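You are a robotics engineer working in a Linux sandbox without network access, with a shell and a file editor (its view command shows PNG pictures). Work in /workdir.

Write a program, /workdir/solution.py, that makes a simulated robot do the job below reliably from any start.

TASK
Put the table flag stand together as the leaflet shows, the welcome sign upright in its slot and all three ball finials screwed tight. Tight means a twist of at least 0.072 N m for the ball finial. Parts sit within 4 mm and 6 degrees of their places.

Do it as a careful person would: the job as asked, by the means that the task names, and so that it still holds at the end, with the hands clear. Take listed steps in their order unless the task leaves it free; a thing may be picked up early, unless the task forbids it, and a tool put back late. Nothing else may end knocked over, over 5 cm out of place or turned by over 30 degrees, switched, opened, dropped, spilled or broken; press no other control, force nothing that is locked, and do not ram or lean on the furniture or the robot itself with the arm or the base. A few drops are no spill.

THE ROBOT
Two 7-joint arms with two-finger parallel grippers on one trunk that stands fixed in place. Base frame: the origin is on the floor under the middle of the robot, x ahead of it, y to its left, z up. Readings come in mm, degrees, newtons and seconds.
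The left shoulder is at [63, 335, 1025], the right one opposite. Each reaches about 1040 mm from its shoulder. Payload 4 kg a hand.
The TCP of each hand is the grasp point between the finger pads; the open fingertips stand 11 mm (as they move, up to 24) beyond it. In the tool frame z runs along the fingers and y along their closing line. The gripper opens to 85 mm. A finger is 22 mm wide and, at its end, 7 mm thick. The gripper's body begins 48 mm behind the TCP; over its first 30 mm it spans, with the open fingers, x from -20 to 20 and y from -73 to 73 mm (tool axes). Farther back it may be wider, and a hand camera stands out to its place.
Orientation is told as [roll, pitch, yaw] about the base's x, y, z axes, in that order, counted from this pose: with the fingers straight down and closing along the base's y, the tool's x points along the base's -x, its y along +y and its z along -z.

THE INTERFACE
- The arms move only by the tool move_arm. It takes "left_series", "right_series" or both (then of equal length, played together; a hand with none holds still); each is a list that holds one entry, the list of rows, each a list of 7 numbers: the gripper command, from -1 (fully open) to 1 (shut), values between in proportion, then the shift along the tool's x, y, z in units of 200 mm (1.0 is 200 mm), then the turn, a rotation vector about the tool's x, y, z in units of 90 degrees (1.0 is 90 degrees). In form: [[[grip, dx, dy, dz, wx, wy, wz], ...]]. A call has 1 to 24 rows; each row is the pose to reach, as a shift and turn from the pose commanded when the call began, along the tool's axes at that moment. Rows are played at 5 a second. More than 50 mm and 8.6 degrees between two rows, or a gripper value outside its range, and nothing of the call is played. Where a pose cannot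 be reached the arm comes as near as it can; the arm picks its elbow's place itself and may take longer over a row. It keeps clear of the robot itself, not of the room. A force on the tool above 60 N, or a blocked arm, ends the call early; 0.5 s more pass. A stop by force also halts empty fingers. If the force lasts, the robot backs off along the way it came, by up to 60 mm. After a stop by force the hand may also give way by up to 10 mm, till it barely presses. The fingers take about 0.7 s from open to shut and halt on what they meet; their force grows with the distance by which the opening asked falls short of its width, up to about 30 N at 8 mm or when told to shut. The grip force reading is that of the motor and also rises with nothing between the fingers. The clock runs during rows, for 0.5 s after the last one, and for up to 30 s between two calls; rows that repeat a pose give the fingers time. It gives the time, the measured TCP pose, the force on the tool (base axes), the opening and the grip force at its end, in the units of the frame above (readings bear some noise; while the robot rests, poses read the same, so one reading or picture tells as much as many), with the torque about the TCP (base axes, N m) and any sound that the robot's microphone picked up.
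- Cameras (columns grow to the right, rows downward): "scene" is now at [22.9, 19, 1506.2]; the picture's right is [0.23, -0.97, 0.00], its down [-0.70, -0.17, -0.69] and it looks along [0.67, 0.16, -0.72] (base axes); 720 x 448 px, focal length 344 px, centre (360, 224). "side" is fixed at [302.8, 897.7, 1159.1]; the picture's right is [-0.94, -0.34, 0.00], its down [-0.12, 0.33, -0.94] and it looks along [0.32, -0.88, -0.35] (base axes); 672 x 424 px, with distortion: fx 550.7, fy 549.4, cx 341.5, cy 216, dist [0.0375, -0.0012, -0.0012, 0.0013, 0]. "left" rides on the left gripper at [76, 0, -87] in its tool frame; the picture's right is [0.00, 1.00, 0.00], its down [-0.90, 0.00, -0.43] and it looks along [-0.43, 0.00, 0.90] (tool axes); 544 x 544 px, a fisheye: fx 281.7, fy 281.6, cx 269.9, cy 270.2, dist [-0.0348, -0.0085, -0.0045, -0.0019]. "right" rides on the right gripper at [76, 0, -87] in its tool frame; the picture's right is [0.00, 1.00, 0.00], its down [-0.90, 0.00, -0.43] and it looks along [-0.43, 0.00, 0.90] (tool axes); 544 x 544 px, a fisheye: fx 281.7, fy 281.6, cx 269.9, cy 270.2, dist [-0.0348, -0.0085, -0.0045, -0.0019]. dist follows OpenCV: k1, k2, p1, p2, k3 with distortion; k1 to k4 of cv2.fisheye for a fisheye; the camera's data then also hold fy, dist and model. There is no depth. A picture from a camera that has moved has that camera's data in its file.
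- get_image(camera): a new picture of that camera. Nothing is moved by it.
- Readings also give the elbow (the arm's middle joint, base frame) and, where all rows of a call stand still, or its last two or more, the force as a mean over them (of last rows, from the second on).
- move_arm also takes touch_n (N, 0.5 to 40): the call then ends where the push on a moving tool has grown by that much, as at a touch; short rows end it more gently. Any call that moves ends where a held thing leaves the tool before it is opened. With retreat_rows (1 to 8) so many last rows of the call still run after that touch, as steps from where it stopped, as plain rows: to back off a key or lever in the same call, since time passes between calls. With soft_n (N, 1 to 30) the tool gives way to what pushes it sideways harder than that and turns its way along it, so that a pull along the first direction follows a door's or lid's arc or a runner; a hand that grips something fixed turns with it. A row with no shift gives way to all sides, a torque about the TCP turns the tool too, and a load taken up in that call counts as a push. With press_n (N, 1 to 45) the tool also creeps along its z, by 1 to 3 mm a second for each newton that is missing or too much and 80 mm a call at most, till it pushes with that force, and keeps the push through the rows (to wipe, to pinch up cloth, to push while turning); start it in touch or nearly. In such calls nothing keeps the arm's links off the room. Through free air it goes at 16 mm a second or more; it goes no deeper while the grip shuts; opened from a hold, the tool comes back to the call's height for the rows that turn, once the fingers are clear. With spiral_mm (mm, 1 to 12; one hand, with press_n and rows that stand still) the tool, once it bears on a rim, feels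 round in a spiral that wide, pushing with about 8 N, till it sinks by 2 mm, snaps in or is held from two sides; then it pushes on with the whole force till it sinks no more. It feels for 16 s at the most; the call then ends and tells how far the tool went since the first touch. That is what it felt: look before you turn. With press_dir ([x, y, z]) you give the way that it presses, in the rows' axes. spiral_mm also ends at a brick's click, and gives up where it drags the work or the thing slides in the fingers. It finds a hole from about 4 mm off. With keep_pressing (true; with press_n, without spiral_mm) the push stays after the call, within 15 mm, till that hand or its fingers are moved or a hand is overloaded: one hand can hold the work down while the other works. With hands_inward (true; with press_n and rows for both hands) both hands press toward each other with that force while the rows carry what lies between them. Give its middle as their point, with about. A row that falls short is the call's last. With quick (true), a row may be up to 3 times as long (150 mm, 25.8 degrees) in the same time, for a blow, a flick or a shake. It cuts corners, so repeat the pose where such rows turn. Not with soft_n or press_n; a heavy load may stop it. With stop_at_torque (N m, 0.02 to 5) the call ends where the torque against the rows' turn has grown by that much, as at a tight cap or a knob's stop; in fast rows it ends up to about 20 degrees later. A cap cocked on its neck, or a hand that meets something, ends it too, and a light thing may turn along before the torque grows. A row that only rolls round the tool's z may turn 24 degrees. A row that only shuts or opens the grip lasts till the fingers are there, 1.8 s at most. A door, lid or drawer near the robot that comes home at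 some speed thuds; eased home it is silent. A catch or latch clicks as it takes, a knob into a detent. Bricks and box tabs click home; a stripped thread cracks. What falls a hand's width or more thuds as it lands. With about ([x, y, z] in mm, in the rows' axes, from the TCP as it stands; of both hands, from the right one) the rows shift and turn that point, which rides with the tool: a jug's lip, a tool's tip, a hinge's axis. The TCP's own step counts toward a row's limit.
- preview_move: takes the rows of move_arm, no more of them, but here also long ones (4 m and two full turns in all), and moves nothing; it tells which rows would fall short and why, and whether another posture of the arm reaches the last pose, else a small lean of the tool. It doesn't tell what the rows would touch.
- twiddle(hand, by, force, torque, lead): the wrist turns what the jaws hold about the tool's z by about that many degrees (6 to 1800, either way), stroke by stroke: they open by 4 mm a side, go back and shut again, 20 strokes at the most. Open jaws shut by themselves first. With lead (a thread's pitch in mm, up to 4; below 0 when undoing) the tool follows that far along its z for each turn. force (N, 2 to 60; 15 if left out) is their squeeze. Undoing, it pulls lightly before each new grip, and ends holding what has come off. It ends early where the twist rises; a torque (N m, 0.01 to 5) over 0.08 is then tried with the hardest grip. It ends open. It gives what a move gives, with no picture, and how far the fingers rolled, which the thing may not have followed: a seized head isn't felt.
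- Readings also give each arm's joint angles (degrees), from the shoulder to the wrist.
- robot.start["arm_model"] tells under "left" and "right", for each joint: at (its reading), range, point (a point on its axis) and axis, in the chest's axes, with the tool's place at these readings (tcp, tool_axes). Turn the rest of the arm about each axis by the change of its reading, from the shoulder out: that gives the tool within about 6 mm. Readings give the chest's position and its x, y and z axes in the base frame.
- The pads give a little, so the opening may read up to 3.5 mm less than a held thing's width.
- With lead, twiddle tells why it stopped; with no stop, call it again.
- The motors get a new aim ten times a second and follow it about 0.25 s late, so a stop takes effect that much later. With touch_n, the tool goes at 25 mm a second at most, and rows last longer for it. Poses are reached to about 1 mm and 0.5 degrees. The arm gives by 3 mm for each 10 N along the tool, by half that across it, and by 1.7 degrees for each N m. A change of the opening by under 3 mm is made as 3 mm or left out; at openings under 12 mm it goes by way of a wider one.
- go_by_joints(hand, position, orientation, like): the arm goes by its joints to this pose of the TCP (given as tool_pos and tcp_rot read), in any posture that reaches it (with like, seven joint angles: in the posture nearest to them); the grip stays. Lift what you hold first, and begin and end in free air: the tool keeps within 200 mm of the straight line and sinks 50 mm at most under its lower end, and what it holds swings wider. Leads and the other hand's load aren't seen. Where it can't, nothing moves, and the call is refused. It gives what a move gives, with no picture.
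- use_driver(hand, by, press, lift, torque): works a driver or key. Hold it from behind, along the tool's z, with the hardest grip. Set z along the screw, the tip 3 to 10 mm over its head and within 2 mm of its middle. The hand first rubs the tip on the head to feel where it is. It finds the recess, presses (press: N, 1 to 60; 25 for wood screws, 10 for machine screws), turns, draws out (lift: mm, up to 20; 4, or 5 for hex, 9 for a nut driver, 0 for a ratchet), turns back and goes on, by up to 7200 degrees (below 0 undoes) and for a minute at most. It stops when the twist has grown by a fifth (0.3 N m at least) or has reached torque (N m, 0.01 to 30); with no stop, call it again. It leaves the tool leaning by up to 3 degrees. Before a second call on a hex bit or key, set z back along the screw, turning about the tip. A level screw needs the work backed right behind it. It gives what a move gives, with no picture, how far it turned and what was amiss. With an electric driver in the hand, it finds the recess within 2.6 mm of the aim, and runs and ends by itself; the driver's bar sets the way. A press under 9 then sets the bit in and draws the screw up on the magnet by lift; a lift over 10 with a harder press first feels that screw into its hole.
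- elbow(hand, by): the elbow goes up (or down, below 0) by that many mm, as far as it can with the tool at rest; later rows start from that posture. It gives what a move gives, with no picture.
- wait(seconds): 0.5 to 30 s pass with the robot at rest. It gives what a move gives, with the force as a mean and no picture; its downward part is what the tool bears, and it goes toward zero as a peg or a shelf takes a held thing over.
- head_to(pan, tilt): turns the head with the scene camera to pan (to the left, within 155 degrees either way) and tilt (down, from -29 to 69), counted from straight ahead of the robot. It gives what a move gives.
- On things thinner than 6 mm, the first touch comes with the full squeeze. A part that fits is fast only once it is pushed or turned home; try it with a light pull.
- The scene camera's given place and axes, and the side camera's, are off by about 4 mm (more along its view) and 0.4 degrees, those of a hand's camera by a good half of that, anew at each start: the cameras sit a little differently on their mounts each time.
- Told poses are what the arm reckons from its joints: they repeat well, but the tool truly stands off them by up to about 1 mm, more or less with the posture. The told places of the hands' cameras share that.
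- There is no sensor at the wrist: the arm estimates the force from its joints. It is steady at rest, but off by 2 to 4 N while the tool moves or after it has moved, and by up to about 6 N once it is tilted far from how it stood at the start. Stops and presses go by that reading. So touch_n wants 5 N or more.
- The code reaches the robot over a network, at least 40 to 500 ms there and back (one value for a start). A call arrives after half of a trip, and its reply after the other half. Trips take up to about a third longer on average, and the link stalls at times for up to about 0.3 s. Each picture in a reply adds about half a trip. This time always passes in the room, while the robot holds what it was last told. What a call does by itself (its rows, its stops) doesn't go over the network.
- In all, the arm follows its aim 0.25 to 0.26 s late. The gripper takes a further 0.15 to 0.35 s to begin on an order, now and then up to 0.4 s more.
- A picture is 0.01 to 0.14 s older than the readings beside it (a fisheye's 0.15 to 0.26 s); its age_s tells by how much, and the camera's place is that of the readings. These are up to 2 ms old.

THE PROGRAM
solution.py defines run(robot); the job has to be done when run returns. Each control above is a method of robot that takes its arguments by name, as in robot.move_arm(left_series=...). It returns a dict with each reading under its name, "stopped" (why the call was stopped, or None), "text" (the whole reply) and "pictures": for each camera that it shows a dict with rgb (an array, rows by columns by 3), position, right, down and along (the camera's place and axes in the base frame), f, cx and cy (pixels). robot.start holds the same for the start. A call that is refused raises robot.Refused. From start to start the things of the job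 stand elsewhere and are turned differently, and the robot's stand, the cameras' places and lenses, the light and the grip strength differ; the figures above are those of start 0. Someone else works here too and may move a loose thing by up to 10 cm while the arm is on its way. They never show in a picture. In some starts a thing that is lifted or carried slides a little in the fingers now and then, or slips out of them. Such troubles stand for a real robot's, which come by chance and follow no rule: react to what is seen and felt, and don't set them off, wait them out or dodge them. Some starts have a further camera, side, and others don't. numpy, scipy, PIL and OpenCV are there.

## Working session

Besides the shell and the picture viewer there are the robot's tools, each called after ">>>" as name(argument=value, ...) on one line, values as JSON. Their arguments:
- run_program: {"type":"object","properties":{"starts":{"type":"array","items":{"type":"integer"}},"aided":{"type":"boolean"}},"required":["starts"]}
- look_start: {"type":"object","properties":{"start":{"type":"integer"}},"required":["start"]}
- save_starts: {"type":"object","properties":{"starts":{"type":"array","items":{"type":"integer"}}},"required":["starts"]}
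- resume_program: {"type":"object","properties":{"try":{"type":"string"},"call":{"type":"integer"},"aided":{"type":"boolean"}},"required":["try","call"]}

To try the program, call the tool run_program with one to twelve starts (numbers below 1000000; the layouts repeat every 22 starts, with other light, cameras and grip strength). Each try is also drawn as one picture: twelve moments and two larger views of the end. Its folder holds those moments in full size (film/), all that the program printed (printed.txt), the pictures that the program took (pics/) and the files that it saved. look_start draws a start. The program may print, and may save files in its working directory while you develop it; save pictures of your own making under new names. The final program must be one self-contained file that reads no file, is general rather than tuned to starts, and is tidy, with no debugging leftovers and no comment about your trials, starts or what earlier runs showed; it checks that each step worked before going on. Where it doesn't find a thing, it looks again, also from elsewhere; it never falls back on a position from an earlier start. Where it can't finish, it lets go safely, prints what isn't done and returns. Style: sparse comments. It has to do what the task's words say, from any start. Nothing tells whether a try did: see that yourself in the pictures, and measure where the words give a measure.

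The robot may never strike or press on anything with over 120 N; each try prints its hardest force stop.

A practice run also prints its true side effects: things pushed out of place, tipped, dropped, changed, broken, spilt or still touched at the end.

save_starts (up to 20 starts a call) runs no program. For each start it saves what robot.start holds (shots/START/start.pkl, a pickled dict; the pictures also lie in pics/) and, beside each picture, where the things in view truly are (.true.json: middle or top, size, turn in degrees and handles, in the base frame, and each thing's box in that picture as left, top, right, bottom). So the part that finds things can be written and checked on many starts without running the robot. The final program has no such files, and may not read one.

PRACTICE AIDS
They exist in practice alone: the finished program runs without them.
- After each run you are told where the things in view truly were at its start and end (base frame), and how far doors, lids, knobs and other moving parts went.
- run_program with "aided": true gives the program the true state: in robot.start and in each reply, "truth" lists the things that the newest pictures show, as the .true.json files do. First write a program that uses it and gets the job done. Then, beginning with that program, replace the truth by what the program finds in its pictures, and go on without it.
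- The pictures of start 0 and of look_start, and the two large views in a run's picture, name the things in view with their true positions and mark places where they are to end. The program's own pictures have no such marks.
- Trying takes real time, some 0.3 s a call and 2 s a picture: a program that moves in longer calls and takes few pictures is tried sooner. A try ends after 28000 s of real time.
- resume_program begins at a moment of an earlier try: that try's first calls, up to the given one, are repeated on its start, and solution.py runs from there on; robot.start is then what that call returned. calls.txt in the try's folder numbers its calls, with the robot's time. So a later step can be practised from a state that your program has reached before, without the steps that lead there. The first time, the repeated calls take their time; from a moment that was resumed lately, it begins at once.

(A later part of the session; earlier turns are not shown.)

```bash
cd /workdir/dev; ls; wc -l a_core.py b_boxes.py b_shapes.py c_vision.py d_motion.py e_scene.py f_handling.py g_job.py; cat build.sh; cat d_motion.py
```

```text
a_core.py
b_boxes.py
b_shapes.py
base0.py
build.sh
c_vision.py
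collect.py
core.py
d_motion.py
e1.py
e_scene.py
exp.py
f_handling.py
g_job.py
lay.py
lg.sh
lib.py
mkexp.py
mkres.py
mont.py
moved.py
old27
old28
old31
old35
old38
restore.py
show.py
sim.py
stats.py
sub.py
t1.py
t_tmp.py
t_tmp2.py
tcal.py
tchk.py
tdims.py
tdraw.py
tex.py
tfin.py
tover.py
tplan.py
trect.py
tsearch.py
tstuck.py
tsurvey.py
tsw.py
tsw2.py
ttw.py
ttw2.py
ttw3.py
ttw4.py
util.py
x_drop.py
x_hooks.py
x_job.py
x_slip.py
x_survey.py
z.py
zf.py
   183 a_core.py
   105 b_boxes.py
   219 b_shapes.py
   375 c_vision.py
   199 d_motion.py
   277 e_scene.py
   401 f_handling.py
   338 g_job.py
  2097 total
cd /workdir/dev; cat a_core.py b_boxes.py b_shapes.py c_vision.py d_motion.py e_scene.py f_handling.py g_job.py > ../solution.py
if [ "$1" != clean ]; then cat x_hooks.py x_job.py $1 >> ../solution.py; fi
cd /tmp; python -c "exec(open(\"/workdir/solution.py\").read())"


# ------------------------------------------------------------------ motion

class Trouble(Exception):
    pass


class Arm:
    def __init__(self, rig, side):
        self.rig, self.side = rig, side
        self.out = 1 if side == "left" else -1
        self.chain = Chain(rig.now["arm_model"][side], vec(*rig.now["chest position"]))
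        self.grip = grip_for(self.opening)
        self.load = self.grasps = self.way_out = None

    @property
    def T(self):
        R = Rotation.from_euler("xyz", self.rig.now[self.side + "_tcp_rot"], degrees=True)
        return pose(self.rig.now[self.side + "_tool_pos"], R.as_matrix() @ DOWN)

    @property
    def q(self):
        return vec(*self.rig.now[self.side + "_joint angles"])

    @property
    def opening(self):
        return max(0.0, self.rig.now[self.side + "_opening"])

    @property
    def other(self):
        return self.rig.arms[self.side == "left"]

    def boxes(self, T=None, q=None, opening=None):
        """The hand's and the links' boxes, as they stand or at another posture."""
        T, q = (self.T, self.q) if T is None else (T, q)
        joints = self.chain.forward(q[None])[2][0, 1::2]
        links = [placed(pose(a, frame(b - a, Z + 0.01)), box((-48, 48), (-48, 48), (-45, norm(b - a) + 45)))
                 for a, b in zip(joints, joints[1:])]
        return np.concatenate([placed(T, hand_boxes(self.opening if opening is None else opening)), *links])

    def link_room(self, q, boxes):
        shoulder, elbow, wrist = self.chain.forward(q)[2][:, 1::2, None].transpose(1, 0, 2, 3)
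        t = np.linspace(0, 1, 7)[:, None]
        P = np.concatenate([elbow + 0.6 * t * (shoulder - elbow), elbow + t * (wrist - elbow)], 1)
        return clearance(np.pad(P, ((0, 0), (0, 0), (0, 1)), constant_values=52), boxes)

    def poses(self, q):
        p, R = self.chain.forward(q)[:2]
        T = np.tile(np.eye(4), (len(q), 1, 1))
        T[:, :3, :3], T[:, :3, 3] = R, p
        return T

    def strain(self, T):
        """A cost for how far the arm must stretch to each pose; infinite out of its reach."""
        d = np.linalg.norm(backed(T, self.chain.hand)[..., :3, 3] - self.chain.shoulder, axis=-1)
        spare = self.chain.upper + self.chain.fore - 13 - d
        return np.where((d > 360) & (spare > 0), np.maximum(0, 1.5 - spare / 20), np.inf)

    def postures(self, path, boxes):
        """Postures at the path's first pose from which the rest can be followed, best first."""
        start = q = self.chain.postures(path[0])
        margin, room = np.full(len(q), 180.0), np.full(len(q), 180.0)
        for T in path:
            if not len(q):
                break
            q, err = self.chain.refine(q, T, 5)
            margin = np.minimum(margin, self.chain.margin(q))
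            room = np.minimum(room, self.link_room(q, boxes))
            good = (err < 1) & (margin > 7) & (room > 8)
            start, q, margin, room = start[good], q[good], margin[good], room[good]
        if not len(q):
            return start
        elbow = self.chain.forward(start)[2][:, 3]
        cost = (0.1 * np.abs(start - self.q).sum(1) + 3 * np.maximum(0, 30 - margin) - room
                - 0.08 * elbow[:, 2] + 0.2 * np.maximum(0, 230 - self.out * elbow[:, 1]))
        return start[np.argsort(cost)]

    def route(self, goal, boxes, rng):
        """Joint waypoints to goal: the straight way, or one bowed upward and back."""
        load = placed(inv(self.T), self.load.boxes) if self.load else NOTHING
        spheres = np.vstack([hand_beads(self.opening), beads(load)])

        def room(q):
            T = self.poses(q)
            over_table = np.minimum(T[:, 0, 3] - AREA[0, 0], self.rig.span[1] - T[:, 1, 3]) - 40
            return np.column_stack([clearance(carried(T, spheres), boxes), self.link_room(q, boxes)]
                                   + [over_table] * bool(self.load))

        ends = room(np.array([self.q, goal])) - 1.5
        for i in range(70):
            way = [self.q, goal]
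            if i:
                first, last = rng.choice([0, 0, 0.15, 0.3], 2)
                q = self.q + vec(first, 0.5, 1 - last)[:, None] * (goal - self.q)
                bow = rng.uniform((-1, -0.5, 0.3), (0.4, 0.5, 1)) * min(40 + 12 * i, 260) + rng.normal(0, i, (3, 3))
                back = rng.uniform(40, 130, (3, 1)) * (rng.random((3, 1)) < vec(0.4, 0, 0.4)[:, None])
                T = shifted(backed(self.poses(q), back), np.where(back, 0.2, 1) * bow)
                q[1] += rng.normal(0, np.clip(i - 15, 0, 30), 7)
                q = np.clip(self.chain.refine(q, T, 4)[0], self.chain.low + 5, self.chain.high - 5)
                way = [self.q, *q, goal]
            q = np.vstack([np.linspace(a, b, int(np.abs(b - a).max() / 2) + 3) for a, b in zip(way, way[1:])])
            tcp = self.chain.forward(q)[0]
            gone = np.linalg.norm(tcp[:, None] - tcp[[0, -1]], axis=2, keepdims=True)
            need = (ends + 0.12 * gone).min(1, initial=18)
            if (room(q[::4]) >= need[::4]).all() and (room(q) >= need).all():
                return way
        return None

    def travel(self, postures, boxes):
        rng = np.random.default_rng(len(postures))
        for goal in postures[:4]:
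            way = self.route(goal, boxes, rng)
            try:
                if way:
                    for a, b in zip(way, way[1:]):
                        self.by_joints(a, b)
                    return True
            except self.rig.robot.Refused:
                continue
        return False

    def by_joints(self, a, b):
        """Goes from posture a to b, in halves where the way is curved or is refused."""
        poses, span = self.poses(np.linspace(a, b, 9)), np.abs(b - a).max()
        tcp, T = poses[:, :3, 3], poses[-1]
        if (np.linalg.norm(tcp - np.linspace(tcp[0], tcp[-1], 9), axis=1).max() < 110
                and tcp[:, 2].min() > tcp[[0, -1], 2].min() - 25):
            angles = Rotation.from_matrix(T[:3, :3] @ DOWN).as_euler("xyz", degrees=True)
            try:
                self.rig.call("go_by_joints", hand=self.side, position=T[:3, 3].tolist(),
                              orientation=angles.tolist(), like=b.tolist())
                return
            except self.rig.robot.Refused:
                if span < 20 and not self.rig.daring:
                    raise
                if span < 20:
                    if self.feel(T, 12) > 3:
                        raise Trouble(f"something is in the {self.side} arm's way")
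                    return
        self.by_joints(a, (a + b) / 2)
        self.by_joints((a + b) / 2, b)

    def play(self, steps, **options):
        """One call through (pose, grip) steps, counted from where the tool stands; True at a touch."""
        back = inv(self.T)
        rows = [[float(v) for v in (grip, *(back @ T)[:3, 3] / 200, *rotvec((back @ T)[:3, :3]) / 90)]
                for T, grip in steps]
        self.grip = steps[-1][1]
        stopped = self.rig.call("move_arm", **{self.side + "_series": [rows]}, **options)["stopped"]
        if not (stopped or "press_n" in options) and max(gap(self.T, steps[-1][0])) > 8:
            raise Trouble(f"the {self.side} arm fell short")
        return bool(stopped)

    def follow(self, T, step=20.0, **options):
        A = self.T
        shift, turn = gap(A, T)
        n = int(max(shift / step, turn / 6)) + 1
        steps = [(blend(A, T, (i + 1) / n), self.grip) for i in range(n)]
        return any(self.play(steps[i:i + 24], **options) for i in range(0, n, 24))

    def feel(self, T, force=6.0):
        """Moves toward T until something is in the way, and gives the millimetres left."""
        start, left = self.T, np.inf
        while self.follow(T, 4, touch_n=force):
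            left, before = gap(self.T, T)[0], left
            if left < 2.5 or left > before - 1.5:
                return left
            self.follow(shifted(self.T, 2.5 * unit(start[:3, 3] - T[:3, 3])))
        return 0.0

    def spiral(self, direction):
        """Presses along direction and feels round for the hole."""
        self.follow(shifted(self.T, -2.5 * direction))
        self.play([(self.T, self.grip)] * 3, press_n=8, spiral_mm=3, press_dir=(direction @ self.T[:3, :3]).tolist())

    def open_to(self, opening):
        if abs(grip_for(opening) - self.grip) > 0.01:
            self.play([(self.T, grip_for(opening))])


def grip_for(opening):
    return float(np.clip(1 - 2 * opening / 85, -1, 1))


class Rig:
    def __init__(self, robot):
        self.robot, self.now = robot, dict(robot.start)
        self.daring = 0.0
        self.span = vec(0, 0)  # the stretch of y where things have been seen, so that there is table
        self.arms = [Arm(self, side) for side in HANDS]

    def call(self, name, **arguments):
        reply = getattr(self.robot, name)(**arguments)
        self.now.update(reply)
        stopped = reply.get("stopped")
        if stopped and (not {"touch_n", "spiral_mm"} & set(arguments) or "left the tool" in stopped):
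            raise Trouble(stopped)
        return reply
```

```bash
cd /workdir/dev; cat f_handling.py
```

```text
# ------------------------------------------------------ picking and placing

AWAY, LIFT, HOVER = 45.0, 45.0, 8.0
Plan = namedtuple("Plan", "cost arm grasps T hold seat")


class Goal:
    """The poses (seats) that a part may take on a host, and how deep it goes in at entry."""

    def __init__(self, host, seats, costs=0.0, depth=0.0, entry=()):
        self.host, self.seats, self.depth, self.entry = host, np.array(seats), depth, entry
        self.costs = np.zeros(len(seats)) + costs

    @property
    def T(self):
        return self.host.T if self.host else np.eye(4)

    @property
    def up(self):
        return self.T[:3, 2]

    def tool(self, part, seat, height=0.0):
        """The tool's pose that holds the part this high over the seat."""
        return shifted(self.T @ seat, height * self.up) @ inv(part.local)

    def offset(self, part):
        """From the nearest seat: how far the part's leading end is aside and above, and its tilt."""
        local = inv(self.T) @ part.T
        seat = self.seats[np.linalg.norm(self.seats[:, :3, :3] - local[:3, :3], axis=(1, 2)).argmin()]
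        end = apply(inv(seat), np.mean(self.entry, 0) - self.depth * Z)
        off = apply(local, end) - apply(seat, end)
        return norm(off[:2]), off[2], angle(local[:3, 2], seat[:3, 2])


def crowding(stations, opening, boxes):
    """A cost for how tightly the hand fits through each row of poses; infinite where it doesn't."""
    def room(spheres, obstacles, enough):
        spheres = carried(stations.reshape(-1, 4, 4), spheres)
        return clearance(spheres, obstacles, enough).reshape(stations.shape[:2]).min(1)

    fingers, palm = room(finger_beads(opening), boxes, 5), room(palm_beads(opening), [TABLETOP, *boxes], 16)
    fits = (fingers > 0.6) & (palm > 4) & (room(finger_beads(opening), [TABLETOP], 1) > 0.3)
    return np.where(fits, (5 - fingers) / 2 + (16 - palm) / 6, np.inf)


def with_retreat(T):
    return np.stack([backed(T, d) for d in np.linspace(0, AWAY, 4)], -3)


def pinched(opening, width):
    return max(width - 4, 0.45) < opening < 1.06 * width + 3


def lifted(T):
    return shifted(T, LIFT * Z)


class Handler(Scene):
    def pinches(self, arm, part, grasps, ignored):
        """Tool poses that can take the part where it is, raised off what it rests on, with their holds and costs."""
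        boxes = self.barriers(part, *ignored)
        contact = backed(part.T @ grasps.T, grasps.depth[:, None] - fingertip(grasps.width))[:, :3, 3]
        slew = rot(Z, grasps.slew)
        lies = shifted(np.tile(pose(R=slew) @ part.T, (len(contact), 1, 1)), contact - contact @ slew.T)
        T = lies @ grasps.T
        keep = np.isfinite(arm.strain(shifted(T, 3 * Z))) & (T[:, 2, 2] < 0.05)
        T, lies, cost, depth = T[keep], lies[keep], grasps.cost[keep] + abs(grasps.slew) / 6, grasps.depth[keep]
        up = unit(Z - T[:, 2, 1:2] * T[:, :3, 1])
        bite = -depth * (up * T[:, :3, 2]).sum(1) + 11 * np.abs((up * T[:, :3, 0]).sum(1))
        fingers = np.vstack([finger_beads(grasps.opening), finger_beads(grasps.width)[-16:]])
        near = [TABLETOP, *(B for B in boxes if clearance(dots(part.middle[None, None]), [B], 100)[0] < 100)]
        tight = np.arange(len(T))
        while len(tight):
            tight = tight[(clearance(carried(T[tight], fingers), near, 1) < 0.8) & (bite[tight] >= grasps.bite)]
            T[tight] = shifted(T[tight], 0.5 * up[tight])
            bite[tight] -= 0.5
        keep = bite >= grasps.bite
        if grasps.slew:
            body = beads(part.shape.boxes)
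            keep &= clearance(carried(lies, body), near, 2) > clearance(carried(part.T[None], body), near, 2) - 1.5
            keep &= clearance(carried(np.linalg.inv(T) @ part.T, body), hand_boxes(grasps.opening), 2) > 1.5
        T, lies, cost = T[keep], lies[keep], cost[keep] + 4 * grasps.bite / bite[keep]
        stations = np.concatenate([with_retreat(T), shifted(T, LIFT / 2 * Z)[:, None], lifted(T)[:, None]], 1)
        cost += arm.strain(stations).max(1) + crowding(stations, grasps.opening, boxes)
        order = self.ranked(cost, 200)
        return T[order], np.linalg.inv(lies[order]) @ T[order], cost[order]

    def placings(self, arm, part, holds, costs, opening, goal, ignored=(), stay=0.0):
        """The best (cost, hold, seat) for the part, held with the tool at one of holds in its frame."""
        seats = goal.T @ goal.seats
        own = clearance(carried(seats, beads(part.shape.boxes)), self.scenery(part, goal.host, *ignored), 4)
        hold, seat = grid(np.arange(len(holds)), np.flatnonzero(own > 0)).T
        T = seats[seat] @ holds[hold]
        rises = [shifted(T, k * (goal.depth + 2 * HOVER) * goal.up)[:, None] for k in (0.3, 0.6, 1)]
        stations = np.concatenate([with_retreat(T), *rises], 1)
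        outward = (unit(T[:, :3, 3] - arm.chain.shoulder) * T[:, :3, 2])[:, :2].sum(1)
        cost = (costs[hold] + goal.costs[seat] + (4 - own[seat]) / 2 + arm.strain(stations).max(1) - outward
                + stay * np.linalg.norm(T[:, :3, :3] - arm.T[:3, :3], axis=(1, 2)))
        order = self.ranked(cost, 400)
        boxes = self.barriers(part, *ignored)
        cost = cost[order] + crowding(stations[order], opening, boxes)
        return [(cost[i], hold[order[i]], seat[order[i]]) for i in self.ranked(cost, 25)]

    def can_follow(self, arm, path):
        return len(arm.postures(path, [TABLETOP, *self.barriers(arm.load)])) > 0

    def plan(self, part, goal, ignored=(), arms=None):
        """The best way to take the part to the goal, or None; straight grasps come before slewed ones."""
        for slew in sorted({abs(grasps.slew) for grasps in part.shape.grasps}):
            plans = []
            for arm, grasps in itertools.product(arms or self.arms, part.shape.grasps):
                if abs(grasps.slew) == slew:
                    T, holds, costs = self.pinches(arm, part, grasps, ignored)
                    plans += [Plan(cost, arm, grasps, T[i], holds[i], seat) for cost, i, seat
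                              in self.placings(arm, part, holds, costs, grasps.opening, goal, ignored)]
            for i in self.ranked(np.array([plan.cost for plan in plans]), 60):
                _, arm, _, T, hold, seat = plans[i]
                if (self.can_follow(arm, [backed(T, AWAY), T, lifted(T)])
                        and self.can_follow(arm, self.way_in(goal.T @ goal.seats[seat] @ hold, goal))):
                    return plans[i]
        return None

    @staticmethod
    def way_in(T, goal):
        return [shifted(T, (goal.depth + HOVER) * goal.up), T, backed(T, AWAY)]

    def approach(self, arm, path, opening):
        """Goes to the start of a straight way toward a grasp."""
        arm.open_to(opening)
        path = [backed(path[0], AWAY), *path]
        if not (self.reach(arm, path) or self.rest(arm) and self.reach(arm, path)):
            raise Trouble(f"the {arm.side} arm finds no way there")

    def close_in(self, arm, T, width, shut=0.0):
        arm.follow(backed(T, AWAY))
        arm.way_out = arm.opening
        if arm.feel(T) > 3:
            raise Trouble("something is in the fingers' way")
        arm.open_to(shut)
        if not pinched(arm.opening, width):
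            raise Trouble(f"the fingers closed to {arm.opening:.0f} mm")

    def let_go(self, arm):
        """Opens the hand as wide as it came in and draws it back."""
        if arm.way_out is not None:
            arm.open_to(arm.way_out)
            arm.way_out = arm.load = None
            arm.feel(backed(arm.T, AWAY), 12)

    def pick(self, part, plan):
        (_, arm, grasps, T, hold, _), giver = plan, part.host
        if not giver:
            self.park(arm.other)
        self.approach(arm, [T, lifted(T)], grasps.opening)
        before, contact = part.T, backed(T, -15)[:3, 3]
        play = 0.7 if part in self.masts else 2
        prior = pose(contact), vec(play, play, 0.3, 0.5, 0.5, 3)
        pictures, scenery = [self.snap(arm)], self.scenery(part)
        self.expect([part], pictures)
        track([part], [prior], pictures, scenery, part, realigned(part, prior, pictures, scenery, self.rng))
        change = part.T @ inv(before)
        shift = (apply(change, contact) - contact) * (1, 1, 0)
        if norm(shift) > 7:
            raise Trouble(f"the {part.name} has moved")
        T = shifted(turned(T, rot(Z, rotvec(change[:3, :3])[2]), contact), shift)
        self.close_in(arm, backed(T, -grasps.sink), grasps.width, grasps.shut)
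        part.T = T @ inv(hold)
        part.hand_to(arm)
        arm.load, arm.grasps = part, grasps
        if giver:
            self.let_go(giver)
            self.park(giver)
        arm.follow(lifted(arm.T), 8)
        pictures, planned = [self.snap(arm)], part.local
        self.fit_load(arm, pictures)
        if self.absent(part, pictures):
            raise Trouble(f"the {part.name} isn't seen in the hand")
        if part not in self.flags:  # for the slim parts, one view tells less than the grasp itself
            part.local = planned

    def fit_load(self, arm, pictures, host=None, raised=0.0):
        """Finds how the part sits in the hand, and with it where its host is, which may have been raised."""
        part, parts = arm.load, self.chain(host) if host else []
        if not pinched(arm.opening, arm.grasps.width):
            raise Trouble(f"the {part.name} has left the tool")
        rolls = 8 if part in self.finials else 3
        priors = [*map(self.prior, parts), (backed(arm.T, -15), vec(2, 0.6, 2, rolls, 8, rolls))]
        doubts = (host, shifted(host.T, raised * Z)) if raised else (
            part, realigned(part, priors[-1], pictures, self.scenery(part), self.rng))
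        return track([*parts, part], priors, pictures, self.scenery(*parts, part), *doubts)

    def seats_for(self, arm, goal, stay=0.0):
        """The goal's seats that suit the part as it is held, the best first."""
        choices = self.placings(arm, arm.load, inv(arm.load.local)[None], np.zeros(1), arm.way_out, goal, stay=stay)
        return [goal.seats[seat] for _, _, seat in choices]

    def carry(self, arm, goal, stay=0.0):
        """Brings the held part over one of the goal's seats; gives it, and whether the arm went far."""
        for seat in self.seats_for(arm, goal, stay):
            path = self.way_in(goal.tool(arm.load, seat), goal)
            if max(gap(arm.T, path[0])) < 20:
                arm.follow(path[0], 5)
                return seat, False
            self.park(arm.other)
            if self.reach(arm, path):
                return seat, True
        raise Trouble(f"the {arm.load.name} can't be placed as it is held")

    def spot(self, arm, goal, seat, avoided):
        """Pictures of the held part over its seat, for which the other hand goes where it sees most."""
        pictures, part = [self.snap(arm)], arm.load
        points = np.vstack([apply(goal.T, goal.entry) + rise * goal.up for rise in (1.5, 5)])
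        blind = hidden(pictures[0].eye, points, np.concatenate([self.scenery(), arm.boxes()])).mean() >= 0.5
        path = self.way_in(goal.tool(part, seat), goal)
        swept = np.concatenate([placed(T, hand_boxes(arm.way_out)) for T in path])
        slope, ignored = (15, [part, goal.host]) if goal.host in self.masts else (35, [part])
        avoided = avoided + [part.middle + 1000 * part.T[:3, 0]] * 2 * (part is self.sign)
        for _ in range(1 + blind):
            pictures += self.look(arm.other, np.vstack([points, points + 12 * goal.up]), slope, 150,
                                  [picture.eye for picture in pictures[int(blind):]] + avoided, ignored, swept)
        return pictures

    def insert(self, arm, goal):
        part, poor_views = arm.load, []
        for attempt in range(8):
            seat, far = self.carry(arm, goal, 4.0 * bool(attempt))
            anew = far or poor_views or attempt % 3 == 0
            pictures = self.spot(arm, goal, seat, poor_views) if anew else self.snaps(arm)
            seen, matched = self.fit_load(arm, pictures, goal.host)
            self.expect([part, goal.host], pictures)
            if goal.host is self.base and matched[0].sum() < 0.3 * seen[0].sum():
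                raise Trouble("the base isn't where it was")
            if part in self.masts and attempt < 3 and (matched[-1] > 0.35 * (seen[-1] + 3)).sum() < 2:
                poor_views.append(pictures[-1].eye)
                continue
            if max(gap(arm.T, goal.tool(part, seat, goal.depth + HOVER))) > 2.5 + attempt / 3:
                continue
            hover, home = arm.T, False
            try:
                home = self.press_home(arm, goal, seat)
            finally:
                if not home:
                    arm.feel(shifted(arm.T, (hover - arm.T)[2, 3] * goal.up), 10)
            if home:
                part.host, part.local = goal.host, seat
                self.let_go(arm)
                return self.confirm(part, goal, self.snaps(arm))
        raise Trouble(f"the {part.name} doesn't go in")

    def press_home(self, arm, goal, seat):
        """Lowers the held part into its seat; True if it is seen to be in."""
        part = arm.load

        def height(raised=0.0):
            self.fit_load(arm, self.snaps(arm), goal.host, raised)
            aside, above, tilt = goal.offset(part)
            return above if aside < 5 and tilt < 15 else np.inf

        arm.follow(goal.tool(part, seat, goal.depth + 4), 3)
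        if arm.feel(goal.tool(part, seat, -2)) > 6.5:
            arm.spiral(-goal.up)
        above, pressed = height(), arm.T
        if part in self.finials and above > 0.8:
            # A finial that has caught the stud takes the mast along in a light pull, once the arm's give is undone.
            for _ in range(2):
                arm.follow(shifted(pressed, 4 * goal.up), 2)
            caught = height(3.5) < min(above, 2.5) + 1.5
            if caught:
                arm.feel(pressed)
            return caught
        if 2 < above < goal.depth / 2:
            arm.feel(goal.tool(part, seat, -2), 8)
        return above < goal.depth / 2

    def confirm(self, part, goal, pictures):
        """Checks in the pictures that a placed part sits in its seat."""
        parts = self.chain(part)
        priors = [self.prior(other) for other in parts]
        priors[-1] = part.T, np.maximum(priors[-1][1], (1.5, 1.5, 2, 2, 2, 0))
        track(parts, priors, pictures, self.scenery(*parts))
        aside, above, tilt = goal.offset(part)
        if self.absent(part, pictures) or aside > 4 or above > 4 or tilt > 8:
            raise Trouble(f"the {part.name} isn't seen in its place")

    def free_spots(self, part):
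        """Places on the open table for the part, as it lies now but turned any way."""
        ys = np.arange(self.span[0], self.span[1] - 60, 20)
        spots = dots(grid(np.arange(550, 700, 20), ys, (TABLE + 10,)))[:, None]
        room = clearance(spots, self.scenery(part), 110)
        cost = -room / 15 + np.linalg.norm(spots[:, 0, :3] - part.middle, axis=1) / 200
        seats, costs = [], []
        for i in self.ranked(cost, 8):
            for yaw in range(0, 360, 30):
                R = rot(Z, yaw) @ part.T[:3, :3]
                foot = vec(*(R @ part.shape.middle)[:2], (part.shape.corners @ R[2]).min() - 1.5)
                seats.append(pose(vec(*spots[i, 0, :2], TABLE) - foot, R))
                costs.append(cost[i])
        room = clearance(carried(np.array(seats), beads(part.shape.boxes)), self.scenery(part), 60)
        return np.array(seats), costs - room / 10

    def put_down(self, arm, goal):
        part = arm.load
        arm.feel(goal.tool(part, self.carry(arm, goal)[0]))
        part.hand_to(None)
        self.let_go(arm)

    def set_aside(self, part, goal=None):
        """Moves a loose part to open table; with a goal, to where it can be taken there from."""
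        seats, costs = self.free_spots(part)
        here = part.T
        for _ in range(12):
            plan = self.plan(part, Goal(None, seats, costs, 15))
            if not plan:
                break
            part.T = seats[plan.seat]
            useful = not goal or self.plan(part, goal)
            part.T = here
            if useful:
                self.pick(part, plan)
                costs[plan.seat] -= 20
                self.put_down(plan.arm, Goal(None, seats, costs, 15))
                return True
            costs[plan.seat % 12::12] += 3
        return False

    def hand_over(self, part, goal):
        """Lifts the part with one hand and takes it from there with the other, by a hold that suits the goal."""
        plan = self.plan(part, Goal(None, *self.free_spots(part), 15))
        if not plan:
            return False
        self.pick(part, plan)
        giver = plan.arm
        offers = np.array([pose((630, giver.out * 40, 920), tool_down(way + camera, 35, way))
                           for way in range(0, 360, 30) for camera in range(0, 360, 45)])
        for T in offers[self.ranked(giver.strain(offers) + giver.out * offers[:, 1, 2], 40)]:
            self.parts.append(Part("", OPEN_HAND, T))
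            plan = self.plan(Part("", part.shape, T @ part.local), goal, [part], [giver.other])
            self.parts.pop()
            if plan and self.reach(giver, [T, backed(T, AWAY)]):
                self.pick(part, plan)
                return True
        raise Trouble(f"the {part.name} can't be handed over")

    def shove(self, part, options, opening, force):
        """Moves a loose part with the fingers by the best option, given as (cost, arm, pose, shift)."""
        for i in self.ranked(np.array([option[0] for option in options]), 20):
            _, arm, T, shift = options[i]
            if self.can_follow(arm, [backed(T, AWAY), T, shifted(T, shift)]):
                self.park(arm.other)
                self.approach(arm, [T, shifted(T, shift)], opening)
                arm.way_out = opening
                if arm.feel(T) < 3:
                    arm.feel(shifted(T, shift), force)
                    part.T = shifted(part.T, (arm.T - T)[:3, 3] * (1, 1, 0) - 4 * unit(shift))
                    arm.feel(shifted(arm.T, -4 * unit(shift)), force)
                self.let_go(arm)
                return True
        return False

    def nudge(self, part):
        """Pushes a lying part that offers no grasp along its freest way, with the fingers shut."""
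        body, boxes, options = beads(part.boxes), self.scenery(part), []
        stout = self.rng.choice(body[body[:, 3] > 0.6 * body[:, 3].max()], 250)
        hands = np.array([backed(pose(R=tool_down(*angles)), 25)
                          for angles in self.rng.uniform((0, 0, -110), (360, 65, 110), (250, 3))])
        for way, length in grid(range(0, 360, 15), (30, 50)):
            slide = np.array([pose(k * level(way)) for k in np.linspace(0, length, 6)])
            room = clearance(carried(slide, body), boxes, 20)
            if room.min() < min(room[0], 0) - 4 or not in_area(part.middle + 100 * level(way)):
                continue
            aside = self.rng.uniform((0, -9, -2), (0, 9, 4), (250, 3)) @ rot(Z, way).T
            T = shifted(hands, stout[:, :3] - (stout[:, 3:] + 12) * level(way) + aside)
            start = shifted(T, -8 * level(way))
            stations = np.concatenate([with_retreat(start), slide @ T[:, None]], 1)
            cost = (crowding(stations, 0, boxes) + crowding(with_retreat(start), 0, part.boxes) - room[1:].mean() / 2
                    - length / 10 + level(way)[0] + np.abs((T[:, :3, 3] - part.middle) @ level(way + 90)) / 10)
            for arm in self.arms:
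                options += [(c, arm, S, (length + 8) * level(way))
                            for c, S in zip(cost + arm.strain(stations).max(1), start)]
        return (part in self.finials or abs(part.T[2, 2]) < 0.9) and self.shove(part, options, 0, 8)

    def fetch(self, part, goal):
        """Picks the part up so that it can go to the goal, after clearing the way if need be."""
        for _ in range(5):
            self.find(part)
            plan = self.plan(part, goal)
            if plan:
                return self.pick(part, plan)
            if part is self.sign and part.T[2, 2] < 0.9 and self.hand_over(part, goal):
                return
            ends = part.middle, apply(goal.T, goal.seats[0, :3, 3])
            near = [other for other in self.flags + self.finials if other is not part and not other.host
                    and other.local is not None and min(norm(other.middle - end) for end in ends) < 130]
            hindrances = (other for other in near if self.plan(part, goal, [other]))
            can_rest = part in self.flags + self.finials or part.T[2, 2] < 0.9
            if not (any(self.find(other) and self.set_aside(other) for other in hindrances)
                    or can_rest and self.set_aside(part, goal) or self.nudge(part)):
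                break
        raise Trouble(f"there is no grasp for the {part.name}")
```

```bash
cd /workdir/dev; cat g_job.py
```

```text
# ----------------------------------------------------------------- the job

FLIP = rot(X, 180)
FARTHEST = 762.0
ASIDE = 45.0
# What the masts and flags will take up, counted from under the middle hole with y away from the robot
FLAG_ROOM = Shape([("brass", block((-110, 110), (-20, 20), (30, 205))),
                   ("white", block((-170, 170), (-20, 65), (75, 175)))])


class Job(Handler):
    def __init__(self, robot):
        super().__init__(robot)
        self.gathered, self.tight, self.to_go = [], set(), {}
        self.pulls, self.reviewed = 0, False

    @property
    def facing(self):
        """1 if the sign's side of the base faces the robot, else -1."""
        return np.sign(self.base.T[0, 1])

    def aside(self, flag):
        """By how many degrees a flag points behind the line of the masts."""
        return self.facing * wrap(heading(flag.T[:3, 0]) - heading(self.base.T[:3, 0]))

    def slot_goal(self):
        return Goal(self.base, [pose(SLOT - 8 * Z, rot(Z, turn)) for turn in (0, 180)], 0, 8,
                    SLOT + grid((-48, 48), (0,), (0,)))

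    def hole_goal(self, hole):
        return Goal(self.base, [pose(hole - 21 * Z, rot(Z, roll)) for roll in ROLLS], 0, 21, [hole])

    def sleeve_goal(self, mast):
        """Flags go on turned aside, where they leave room for the work on the finials."""
        along = heading(mast.T[:3, :3].T @ self.base.T[:3, 0])
        asides = np.repeat(np.arange(-75, 76, 15), 2)
        seats = [pose((top_of(mast) - SLEEVE) * Z, rot(Z, along + self.facing * aside) @ (FLIP if i % 2 else UPRIGHT))
                 for i, aside in enumerate(asides)]
        return Goal(mast, seats, 2 * (asides < 30) + np.abs(asides - ASIDE) / 30, 62, [top_of(mast) * Z])

    def stud_goal(self, mast):
        seats = [pose((top_of(mast) - ENGAGED) * Z, rot(Z, roll)) for roll in ROLLS]
        return Goal(mast, seats, 0, ENGAGED, [top_of(mast) * Z])

    def mast_in(self, hole):
        spot = apply(self.base.T, hole - 21 * Z)
        return next((mast for mast in self.masts if mast.host is self.base and norm(mast.T[:3, 3] - spot) < 30), None)

    def empty_hands(self, keep=()):
        for arm in self.arms:
            if arm.load and arm.load not in keep:
                self.put_down(arm, Goal(None, *self.free_spots(arm.load), 15))

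    def draw_base(self):
        """Hooks the open fingers behind the base and draws it back within reach."""
        self.pulls += 1
        back, middle = self.facing * self.base.T[:3, 1], self.base.T[:3, 3]
        edge = middle + (37.5 if self.facing > 0 else 9.5) * back + 30 * Z
        boxes, body = self.scenery(self.base, *self.guests(self.base)), beads(self.base.boxes)
        options = []
        for lean, camera, slant in grid((24, 30, 36, 42), (0, 180), range(-24, 25, 8)):
            R = tool_down(heading(back) + camera, lean, heading(back))
            T = pose(edge - (fingertip(85) - 15) * R[:, 2] + 14 * rot(np.cross(back, Z), lean) @ back, R)
            way = -level(heading(back) + slant)
            pull = way * (4 + (middle[0] - FARTHEST + 12) / -way[0])
            slide = np.array([pose(k * pull) for k in np.linspace(0, 1, 5)])
            room = clearance(carried(slide, body), boxes, 10)
            stations = np.concatenate([with_retreat(T), slide @ T, with_retreat(slide[-1] @ T)])
            cost = (lean / 10 + abs(slant) / 12 - room[1:].min() + crowding(stations[None], 85, boxes)[0]
                    + crowding(with_retreat(T)[None], 85, self.scenery())[0])
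            options += [(cost + arm.strain(stations).max(), arm, T, pull) for arm in self.arms
                        if not arm.load and room[1:].min() > 1]
        if self.shove(self.base, options, 85, 25):
            self.review()

    def gather(self, part):
        """Brings a flag or finial forward if the masts and flags would shut it in."""
        self.empty_hands()
        room = Part("", FLAG_ROOM, self.base.T @ pose(HOLES[1] - 30 * Z, rot(Z, 90 - 90 * self.facing)))
        self.parts.append(room)
        plan = self.plan(part, Goal(None, *self.free_spots(part), 15))
        self.parts.remove(room)
        if not plan:
            i = self.flags.index(part) if part in self.flags else 1
            mast = Part("", TALL_MAST if i == 1 else SHORT_MAST, self.base.T @ pose(HOLES[i] - 21 * Z))
            goal = self.sleeve_goal(mast) if part in self.flags else self.stud_goal(mast)
            for _ in range(3):
                self.find(part)
                if self.set_aside(part, goal) or self.set_aside(part) or not self.nudge(part):
                    break
        self.gathered.append(part.middle)

    def mount(self, candidates, goal):
        """Puts one of the loose candidates in its seat."""
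        self.empty_hands([arm.load for arm in self.arms
                          if arm.load in candidates and self.daring < 0.8 and self.seats_for(arm, goal)])
        if not any(arm.load for arm in self.arms):
            loose = [part for part in candidates if not part.host]
            known = [part for part in loose if part.local is not None]
            direct = (part for part in known if len(known) > 1 and self.plan(part, goal))
            self.fetch(next(direct, (known or loose)[0]), goal)
        arm = next(arm for arm in self.arms if arm.load)
        self.tight.discard(arm.load)
        self.to_go.pop(arm.load, None)
        self.insert(arm, goal)

    def shaft_grips(self, arm, mast, turn=0.0, keep_clear=NOTHING):
        """Paths that take a mast by its shaft from the side and turn it, as (cost, path), the best first."""
        foot, best = mast.T[:3, 3], top_of(mast) - 81
        ways = grid(np.arange(-100, 101, 8.0), (70, 80, 87), np.arange(best + 3, 45, -6.0))
        T = np.array([backed(pose(apply(mast.T, height * Z), tool_down(way, lean)), 13) for way, lean, height in ways])
        arcs = np.stack([turned(np.eye(4), rot(Z, k * turn), foot) @ T for k in np.linspace(0, 1, 5)], 1)
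        stations = np.concatenate([with_retreat(T), arcs[:, 1:-1], with_retreat(arcs[:, -1])], 1)
        cost = arm.strain(stations).max(1) + np.abs(ways[:, 1] - 80) / 15 + np.abs(ways[:, 2] - best) / 10
        near = self.ranked(cost, 500)
        riders = self.guests(mast)
        cost = (cost[near] + crowding(with_retreat(T[near]), 26, np.concatenate([NOTHING] + [p.boxes for p in riders]))
                + crowding(stations[near], 26, [*self.barriers(mast, *riders), *keep_clear]))
        return [(cost[i], arcs[near[i]]) for i in self.ranked(cost, 30)]

    def hold(self, arm, mast, path):
        self.approach(arm, path, 26)
        spot, pictures = backed(path[0], -13)[:3, 3], [self.snap(arm)]
        on_shaft = apply(inv(mast.T), spot)
        self.inspect(mast, pictures)
        self.expect(self.chain(mast), pictures)
        self.close_in(arm, shifted(path[0], (apply(mast.T, on_shaft) - spot) * (1, 1, 0)), 12)

    def turning_plan(self, mast, error):
        for turn in (error, error / 2, error / 3, error / 5):
            options = [(cost, arm, path) for arm in self.arms for cost, path in self.shaft_grips(arm, mast, turn)]
            for i in self.ranked(np.array([option[0] for option in options]), 30):
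                _, arm, path = options[i]
                if self.can_follow(arm, [backed(path[0], AWAY), *path, backed(path[-1], AWAY)]):
                    return arm, path, turn
        raise Trouble("there is no grasp to turn the mast")

    def aim(self, flag, aside, tolerance):
        """Turns the flag's mast by its shaft until the flag points that far aside."""
        self.empty_hands()
        mast = flag.host
        for _ in range(7):
            error = self.facing * (aside - self.aside(flag))
            if abs(error) < tolerance:
                return
            arm, path, turn = self.turning_plan(mast, error)
            self.park(arm.other)
            self.hold(arm, mast, path)
            if abs(error) < 10:
                turn = np.clip(self.facing * (aside - self.aside(flag)), turn - 3, turn + 3)
            start, turns = arm.T, np.linspace(0, turn, min(int(abs(turn) / 4) + 2, 24))
            arm.play([(turned(start, rot(Z, t), backed(start, -13)[:3, 3]), 1.0) for t in turns])
            flag.T = turned(flag.T, rot(Z, turn), flag.T[:3, 3])
            self.let_go(arm)
            self.inspect(mast, [self.snap(arm)])
        raise Trouble(f"the {flag.name} doesn't point the right way")

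    @staticmethod
    def arc(centre, lean, start, end):
        """Tool poses that hold a ball at a lean and swing round the upright through it."""
        ways = np.linspace(start, end, int(np.ceil(abs(end - start) / 7.5)) + 1)
        return np.array([backed(pose(centre, tool_down(way, lean)), 16) for way in ways])

    def screwing_plan(self, finial, flag):
        """The hand that turns the finial, its stroke as (lean, start, end), and the other's path to the shaft."""
        mast, centre = finial.host, apply(finial.T, BALL * Z)
        boxes = self.barriers(finial, mast)
        options = []
        for arm in self.arms:
            for side, lean, sweep in grid((-30, -15, 0, 15, 30), (18, 25, 32, 40), (60, 90, 120, 150)):
                way = heading(centre - arm.chain.shoulder) + side
                stroke = lean, way + sweep / 2, way - sweep / 2
                arc = self.arc(centre - THREAD / 2 * Z, *stroke)[::2]
                stations = np.concatenate([arc, with_retreat(arc[0]), with_retreat(arc[-1])])
                cost = arm.strain(stations).max() / 2 + lean / 20 + 400 / sweep + abs(side) / 40
                if np.isfinite(cost):
                    options.append((cost + crowding(stations[None], 30, boxes)[0], arm, stroke, stations))
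        for flag_swing, i in grid((75, 0), self.ranked(np.array([option[0] for option in options]), 25)):
            _, arm, stroke, stations = options[i]
            if self.can_follow(arm, [backed(stations[0], AWAY), *stations[:-8]]):
                swept = np.concatenate([placed(T, hand_boxes(30)) for T in stations[::2]])
                swept[:, 3, :3] += 8
                swept = np.concatenate([swept] + [placed(turned(flag.T, rot(Z, -turn), centre), flag.shape.boxes[1:])
                                                  for turn in range(0, flag_swing, 8)])
                for _, path in self.shaft_grips(arm.other, mast, 0, swept)[:10]:
                    if self.can_follow(arm.other, [backed(path[0], AWAY), path[0]]):
                        return arm, stroke, path[:1]
        raise Trouble("there is no way to turn the finial")

    def twist(self, arm, centre, lean, start, end):
        """Swings the open hand to start, takes the ball and turns it to end."""
        now = start + wrap(heading(arm.T[:3, 0]) - start)
        arm.play([(T, grip_for(30)) for T in (arm.T, *self.arc(centre, lean, now, start))])
        poses = self.arc(centre, lean, start, end)
        arm.play([(poses[0], grip_for(30))] + [(T, 1.0) for T in poses])
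        if not pinched(arm.opening, 18):
            raise Trouble("the finial isn't between the fingers")

    def tighten(self, finial, flag):
        """Screws the finial down while the other hand holds the mast, then turns the flag straight by it."""
        self.empty_hands()
        arm, stroke, path = self.screwing_plan(finial, flag)
        mast, (lean, start, end) = finial.host, stroke
        self.park(arm)
        self.hold(arm.other, mast, path)
        self.approach(arm, self.arc(apply(finial.T, BALL * Z), *stroke)[::2], 30)
        pictures = self.snaps(arm)
        self.inspect(mast, pictures)
        self.expect([finial], pictures)
        centre = apply(finial.T, BALL * Z)
        self.close_in(arm, self.arc(centre, *stroke)[0], 18)
        centre -= self.thread_left(finial) * Z
        self.screw_down(arm, finial, flag, centre, stroke)
        self.tight.add(finial)
        arm.open_to(30)
        self.let_go(arm.other)
        for _ in range(5):
            self.inspect(mast, self.snaps(arm))
            turn = np.clip(-self.facing * self.aside(flag), end - start, start - end)
            if abs(turn) < 1.5:
                break
            self.twist(arm, centre, lean, (start + end - turn) / 2, (start + end + turn) / 2)
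            arm.open_to(30)
            flag.T = turned(flag.T, rot(Z, turn), flag.T[:3, 3])
        self.let_go(arm)

    @staticmethod
    def thread_left(finial):
        return max(0.0, finial.local[2, 3] - (top_of(finial.host) - ENGAGED - THREAD))

    def screw_down(self, arm, finial, flag, centre, stroke):
        """Turns the finial until it sits on the flag and the mast, or the ball, slips in the full grip."""
        lean, start, end = stroke
        left, first = self.thread_left(finial), heading(flag.T[:3, 0])
        to_go, spent, swung = self.to_go.get(finial, 360 * THREAD / PITCH), 0.0, 0.0
        while spent < 4000 and swung < 70:
            sweep = 50 if swung > 20 else np.clip(to_go - 130, 50, start - end)
            self.twist(arm, centre + left * Z, lean, start, start - sweep)
            self.inspect(finial, [self.snap(arm.other)])
            left, swung = self.thread_left(finial), wrap(first - heading(flag.T[:3, 0]))
            spent, to_go = spent + sweep, to_go - sweep
            if left > 1.5:
                to_go = max(to_go, 360 * (left - 1) / PITCH)
            elif swung > (30 if to_go < 0 else 70) or to_go < -500:
                return
            self.to_go[finial] = to_go
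        raise Trouble("the finial doesn't go down its thread")

    def steps(self):
        """The next steps in the leaflet's order, as (description, action, arguments); any one may go first."""
        masts = [self.mast_in(hole) for hole in HOLES]
        if self.base.T[0, 3] > FARTHEST and self.pulls < 3:
            return [("draw the base nearer", self.draw_base)]
        for part in self.flags + self.finials:
            new = part.local is not None and all(norm(part.middle - spot) > 15 for spot in self.gathered)
            if new and not any(masts) and self.daring < 0.8:
                return [(f"bring the {part.name} forward", self.gather, part)]
        if self.sign.host is not self.base:
            return [("put the sign in its slot", self.mount, [self.sign], self.slot_goal())]
        todo = [("set a mast", self.mount, self.masts[:1] if i == 1 else self.masts[1:], self.hole_goal(HOLES[i]))
                for i in (0, 2, 1) if not masts[i]]
        if todo:
            return todo
        for flag in self.flags:
            if flag.host in masts and not -25 < self.aside(flag) < 110:
                return [(f"turn the {flag.name} aside", self.aim, flag, ASIDE, 15)]
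        todo = [(f"put the {self.flags[i].name} on", self.mount, [self.flags[i]], self.sleeve_goal(masts[i]))
                for i in (2, 0, 1) if self.flags[i].host is not masts[i]]
        if todo:
            return todo
        for i in (2, 1, 0):
            finial = next((finial for finial in self.finials if finial.host is masts[i]), None)
            if finial in self.tight:
                continue
            if i and self.aside(self.flags[i - 1]) < 22:
                return [(f"turn the {self.flags[i - 1].name} aside", self.aim, self.flags[i - 1], ASIDE, 15)]
            if finial:
                return [("screw a finial tight", self.tighten, finial, self.flags[i])]
            return [("put a finial on", self.mount, self.finials, self.stud_goal(masts[i]))]
        if not self.reviewed:
            return [("check the stand", self.review)]
        return [(f"turn the {flag.name} straight", self.aim, flag, 0, 2)
                for flag in self.flags if abs(self.aside(flag)) > 3]

    def free_hands(self):
        """Draws the hands out of the work, but for one that still holds its load."""
        for arm in sorted(self.arms, key=lambda arm: -arm.T[2, 3]):
            if arm.load and not pinched(arm.opening, arm.grasps.width):
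                self.lose(arm.load)
                arm.load = None
            if not arm.load:
                self.let_go(arm)

    def assemble(self):
        """Works through the steps and looks again after each that fails; True once none is left."""
        failures, description = 0, "look the table over"
        for count in range(80):
            try:
                self.daring = 0.3 * failures
                self.free_hands()
                if failures == 3 or failures and any(part.local is None for part in self.pieces):
                    self.survey()
                if failures or not count:
                    self.review()
                todo = self.steps()
                if not todo:
                    return True
                description, action, *arguments = todo[failures // 2 % len(todo)]
                self.reviewed = False
                action(*arguments)
                failures, self.reviewed = 0, action == self.review
            except (Trouble, self.robot.Refused) as trouble:
                print(f"Could not {description}: {trouble}")
                failures += 1
                if failures == 7:
                    break
        return False

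    def withdraw(self):
        for action, *arguments in [(self.free_hands,), (self.empty_hands,), *((self.park, arm) for arm in self.arms)]:
            try:
                action(*arguments)
            except (Trouble, self.robot.Refused) as trouble:
                print(f"Could not draw the hands back: {trouble}")


def run(robot):
    job = Job(robot)
    done = job.assemble()
    job.withdraw()
    if done:
        print("The flag stand is together.")
    else:
        undone = [f"the {part.name} isn't mounted" for part in job.pieces if not part.rides_on(job.base)]
        undone += ["a finial isn't tight" for finial in job.finials if finial not in job.tight]
        print("Not done:", "; ".join(undone or ["the flags' direction isn't confirmed"]))
```

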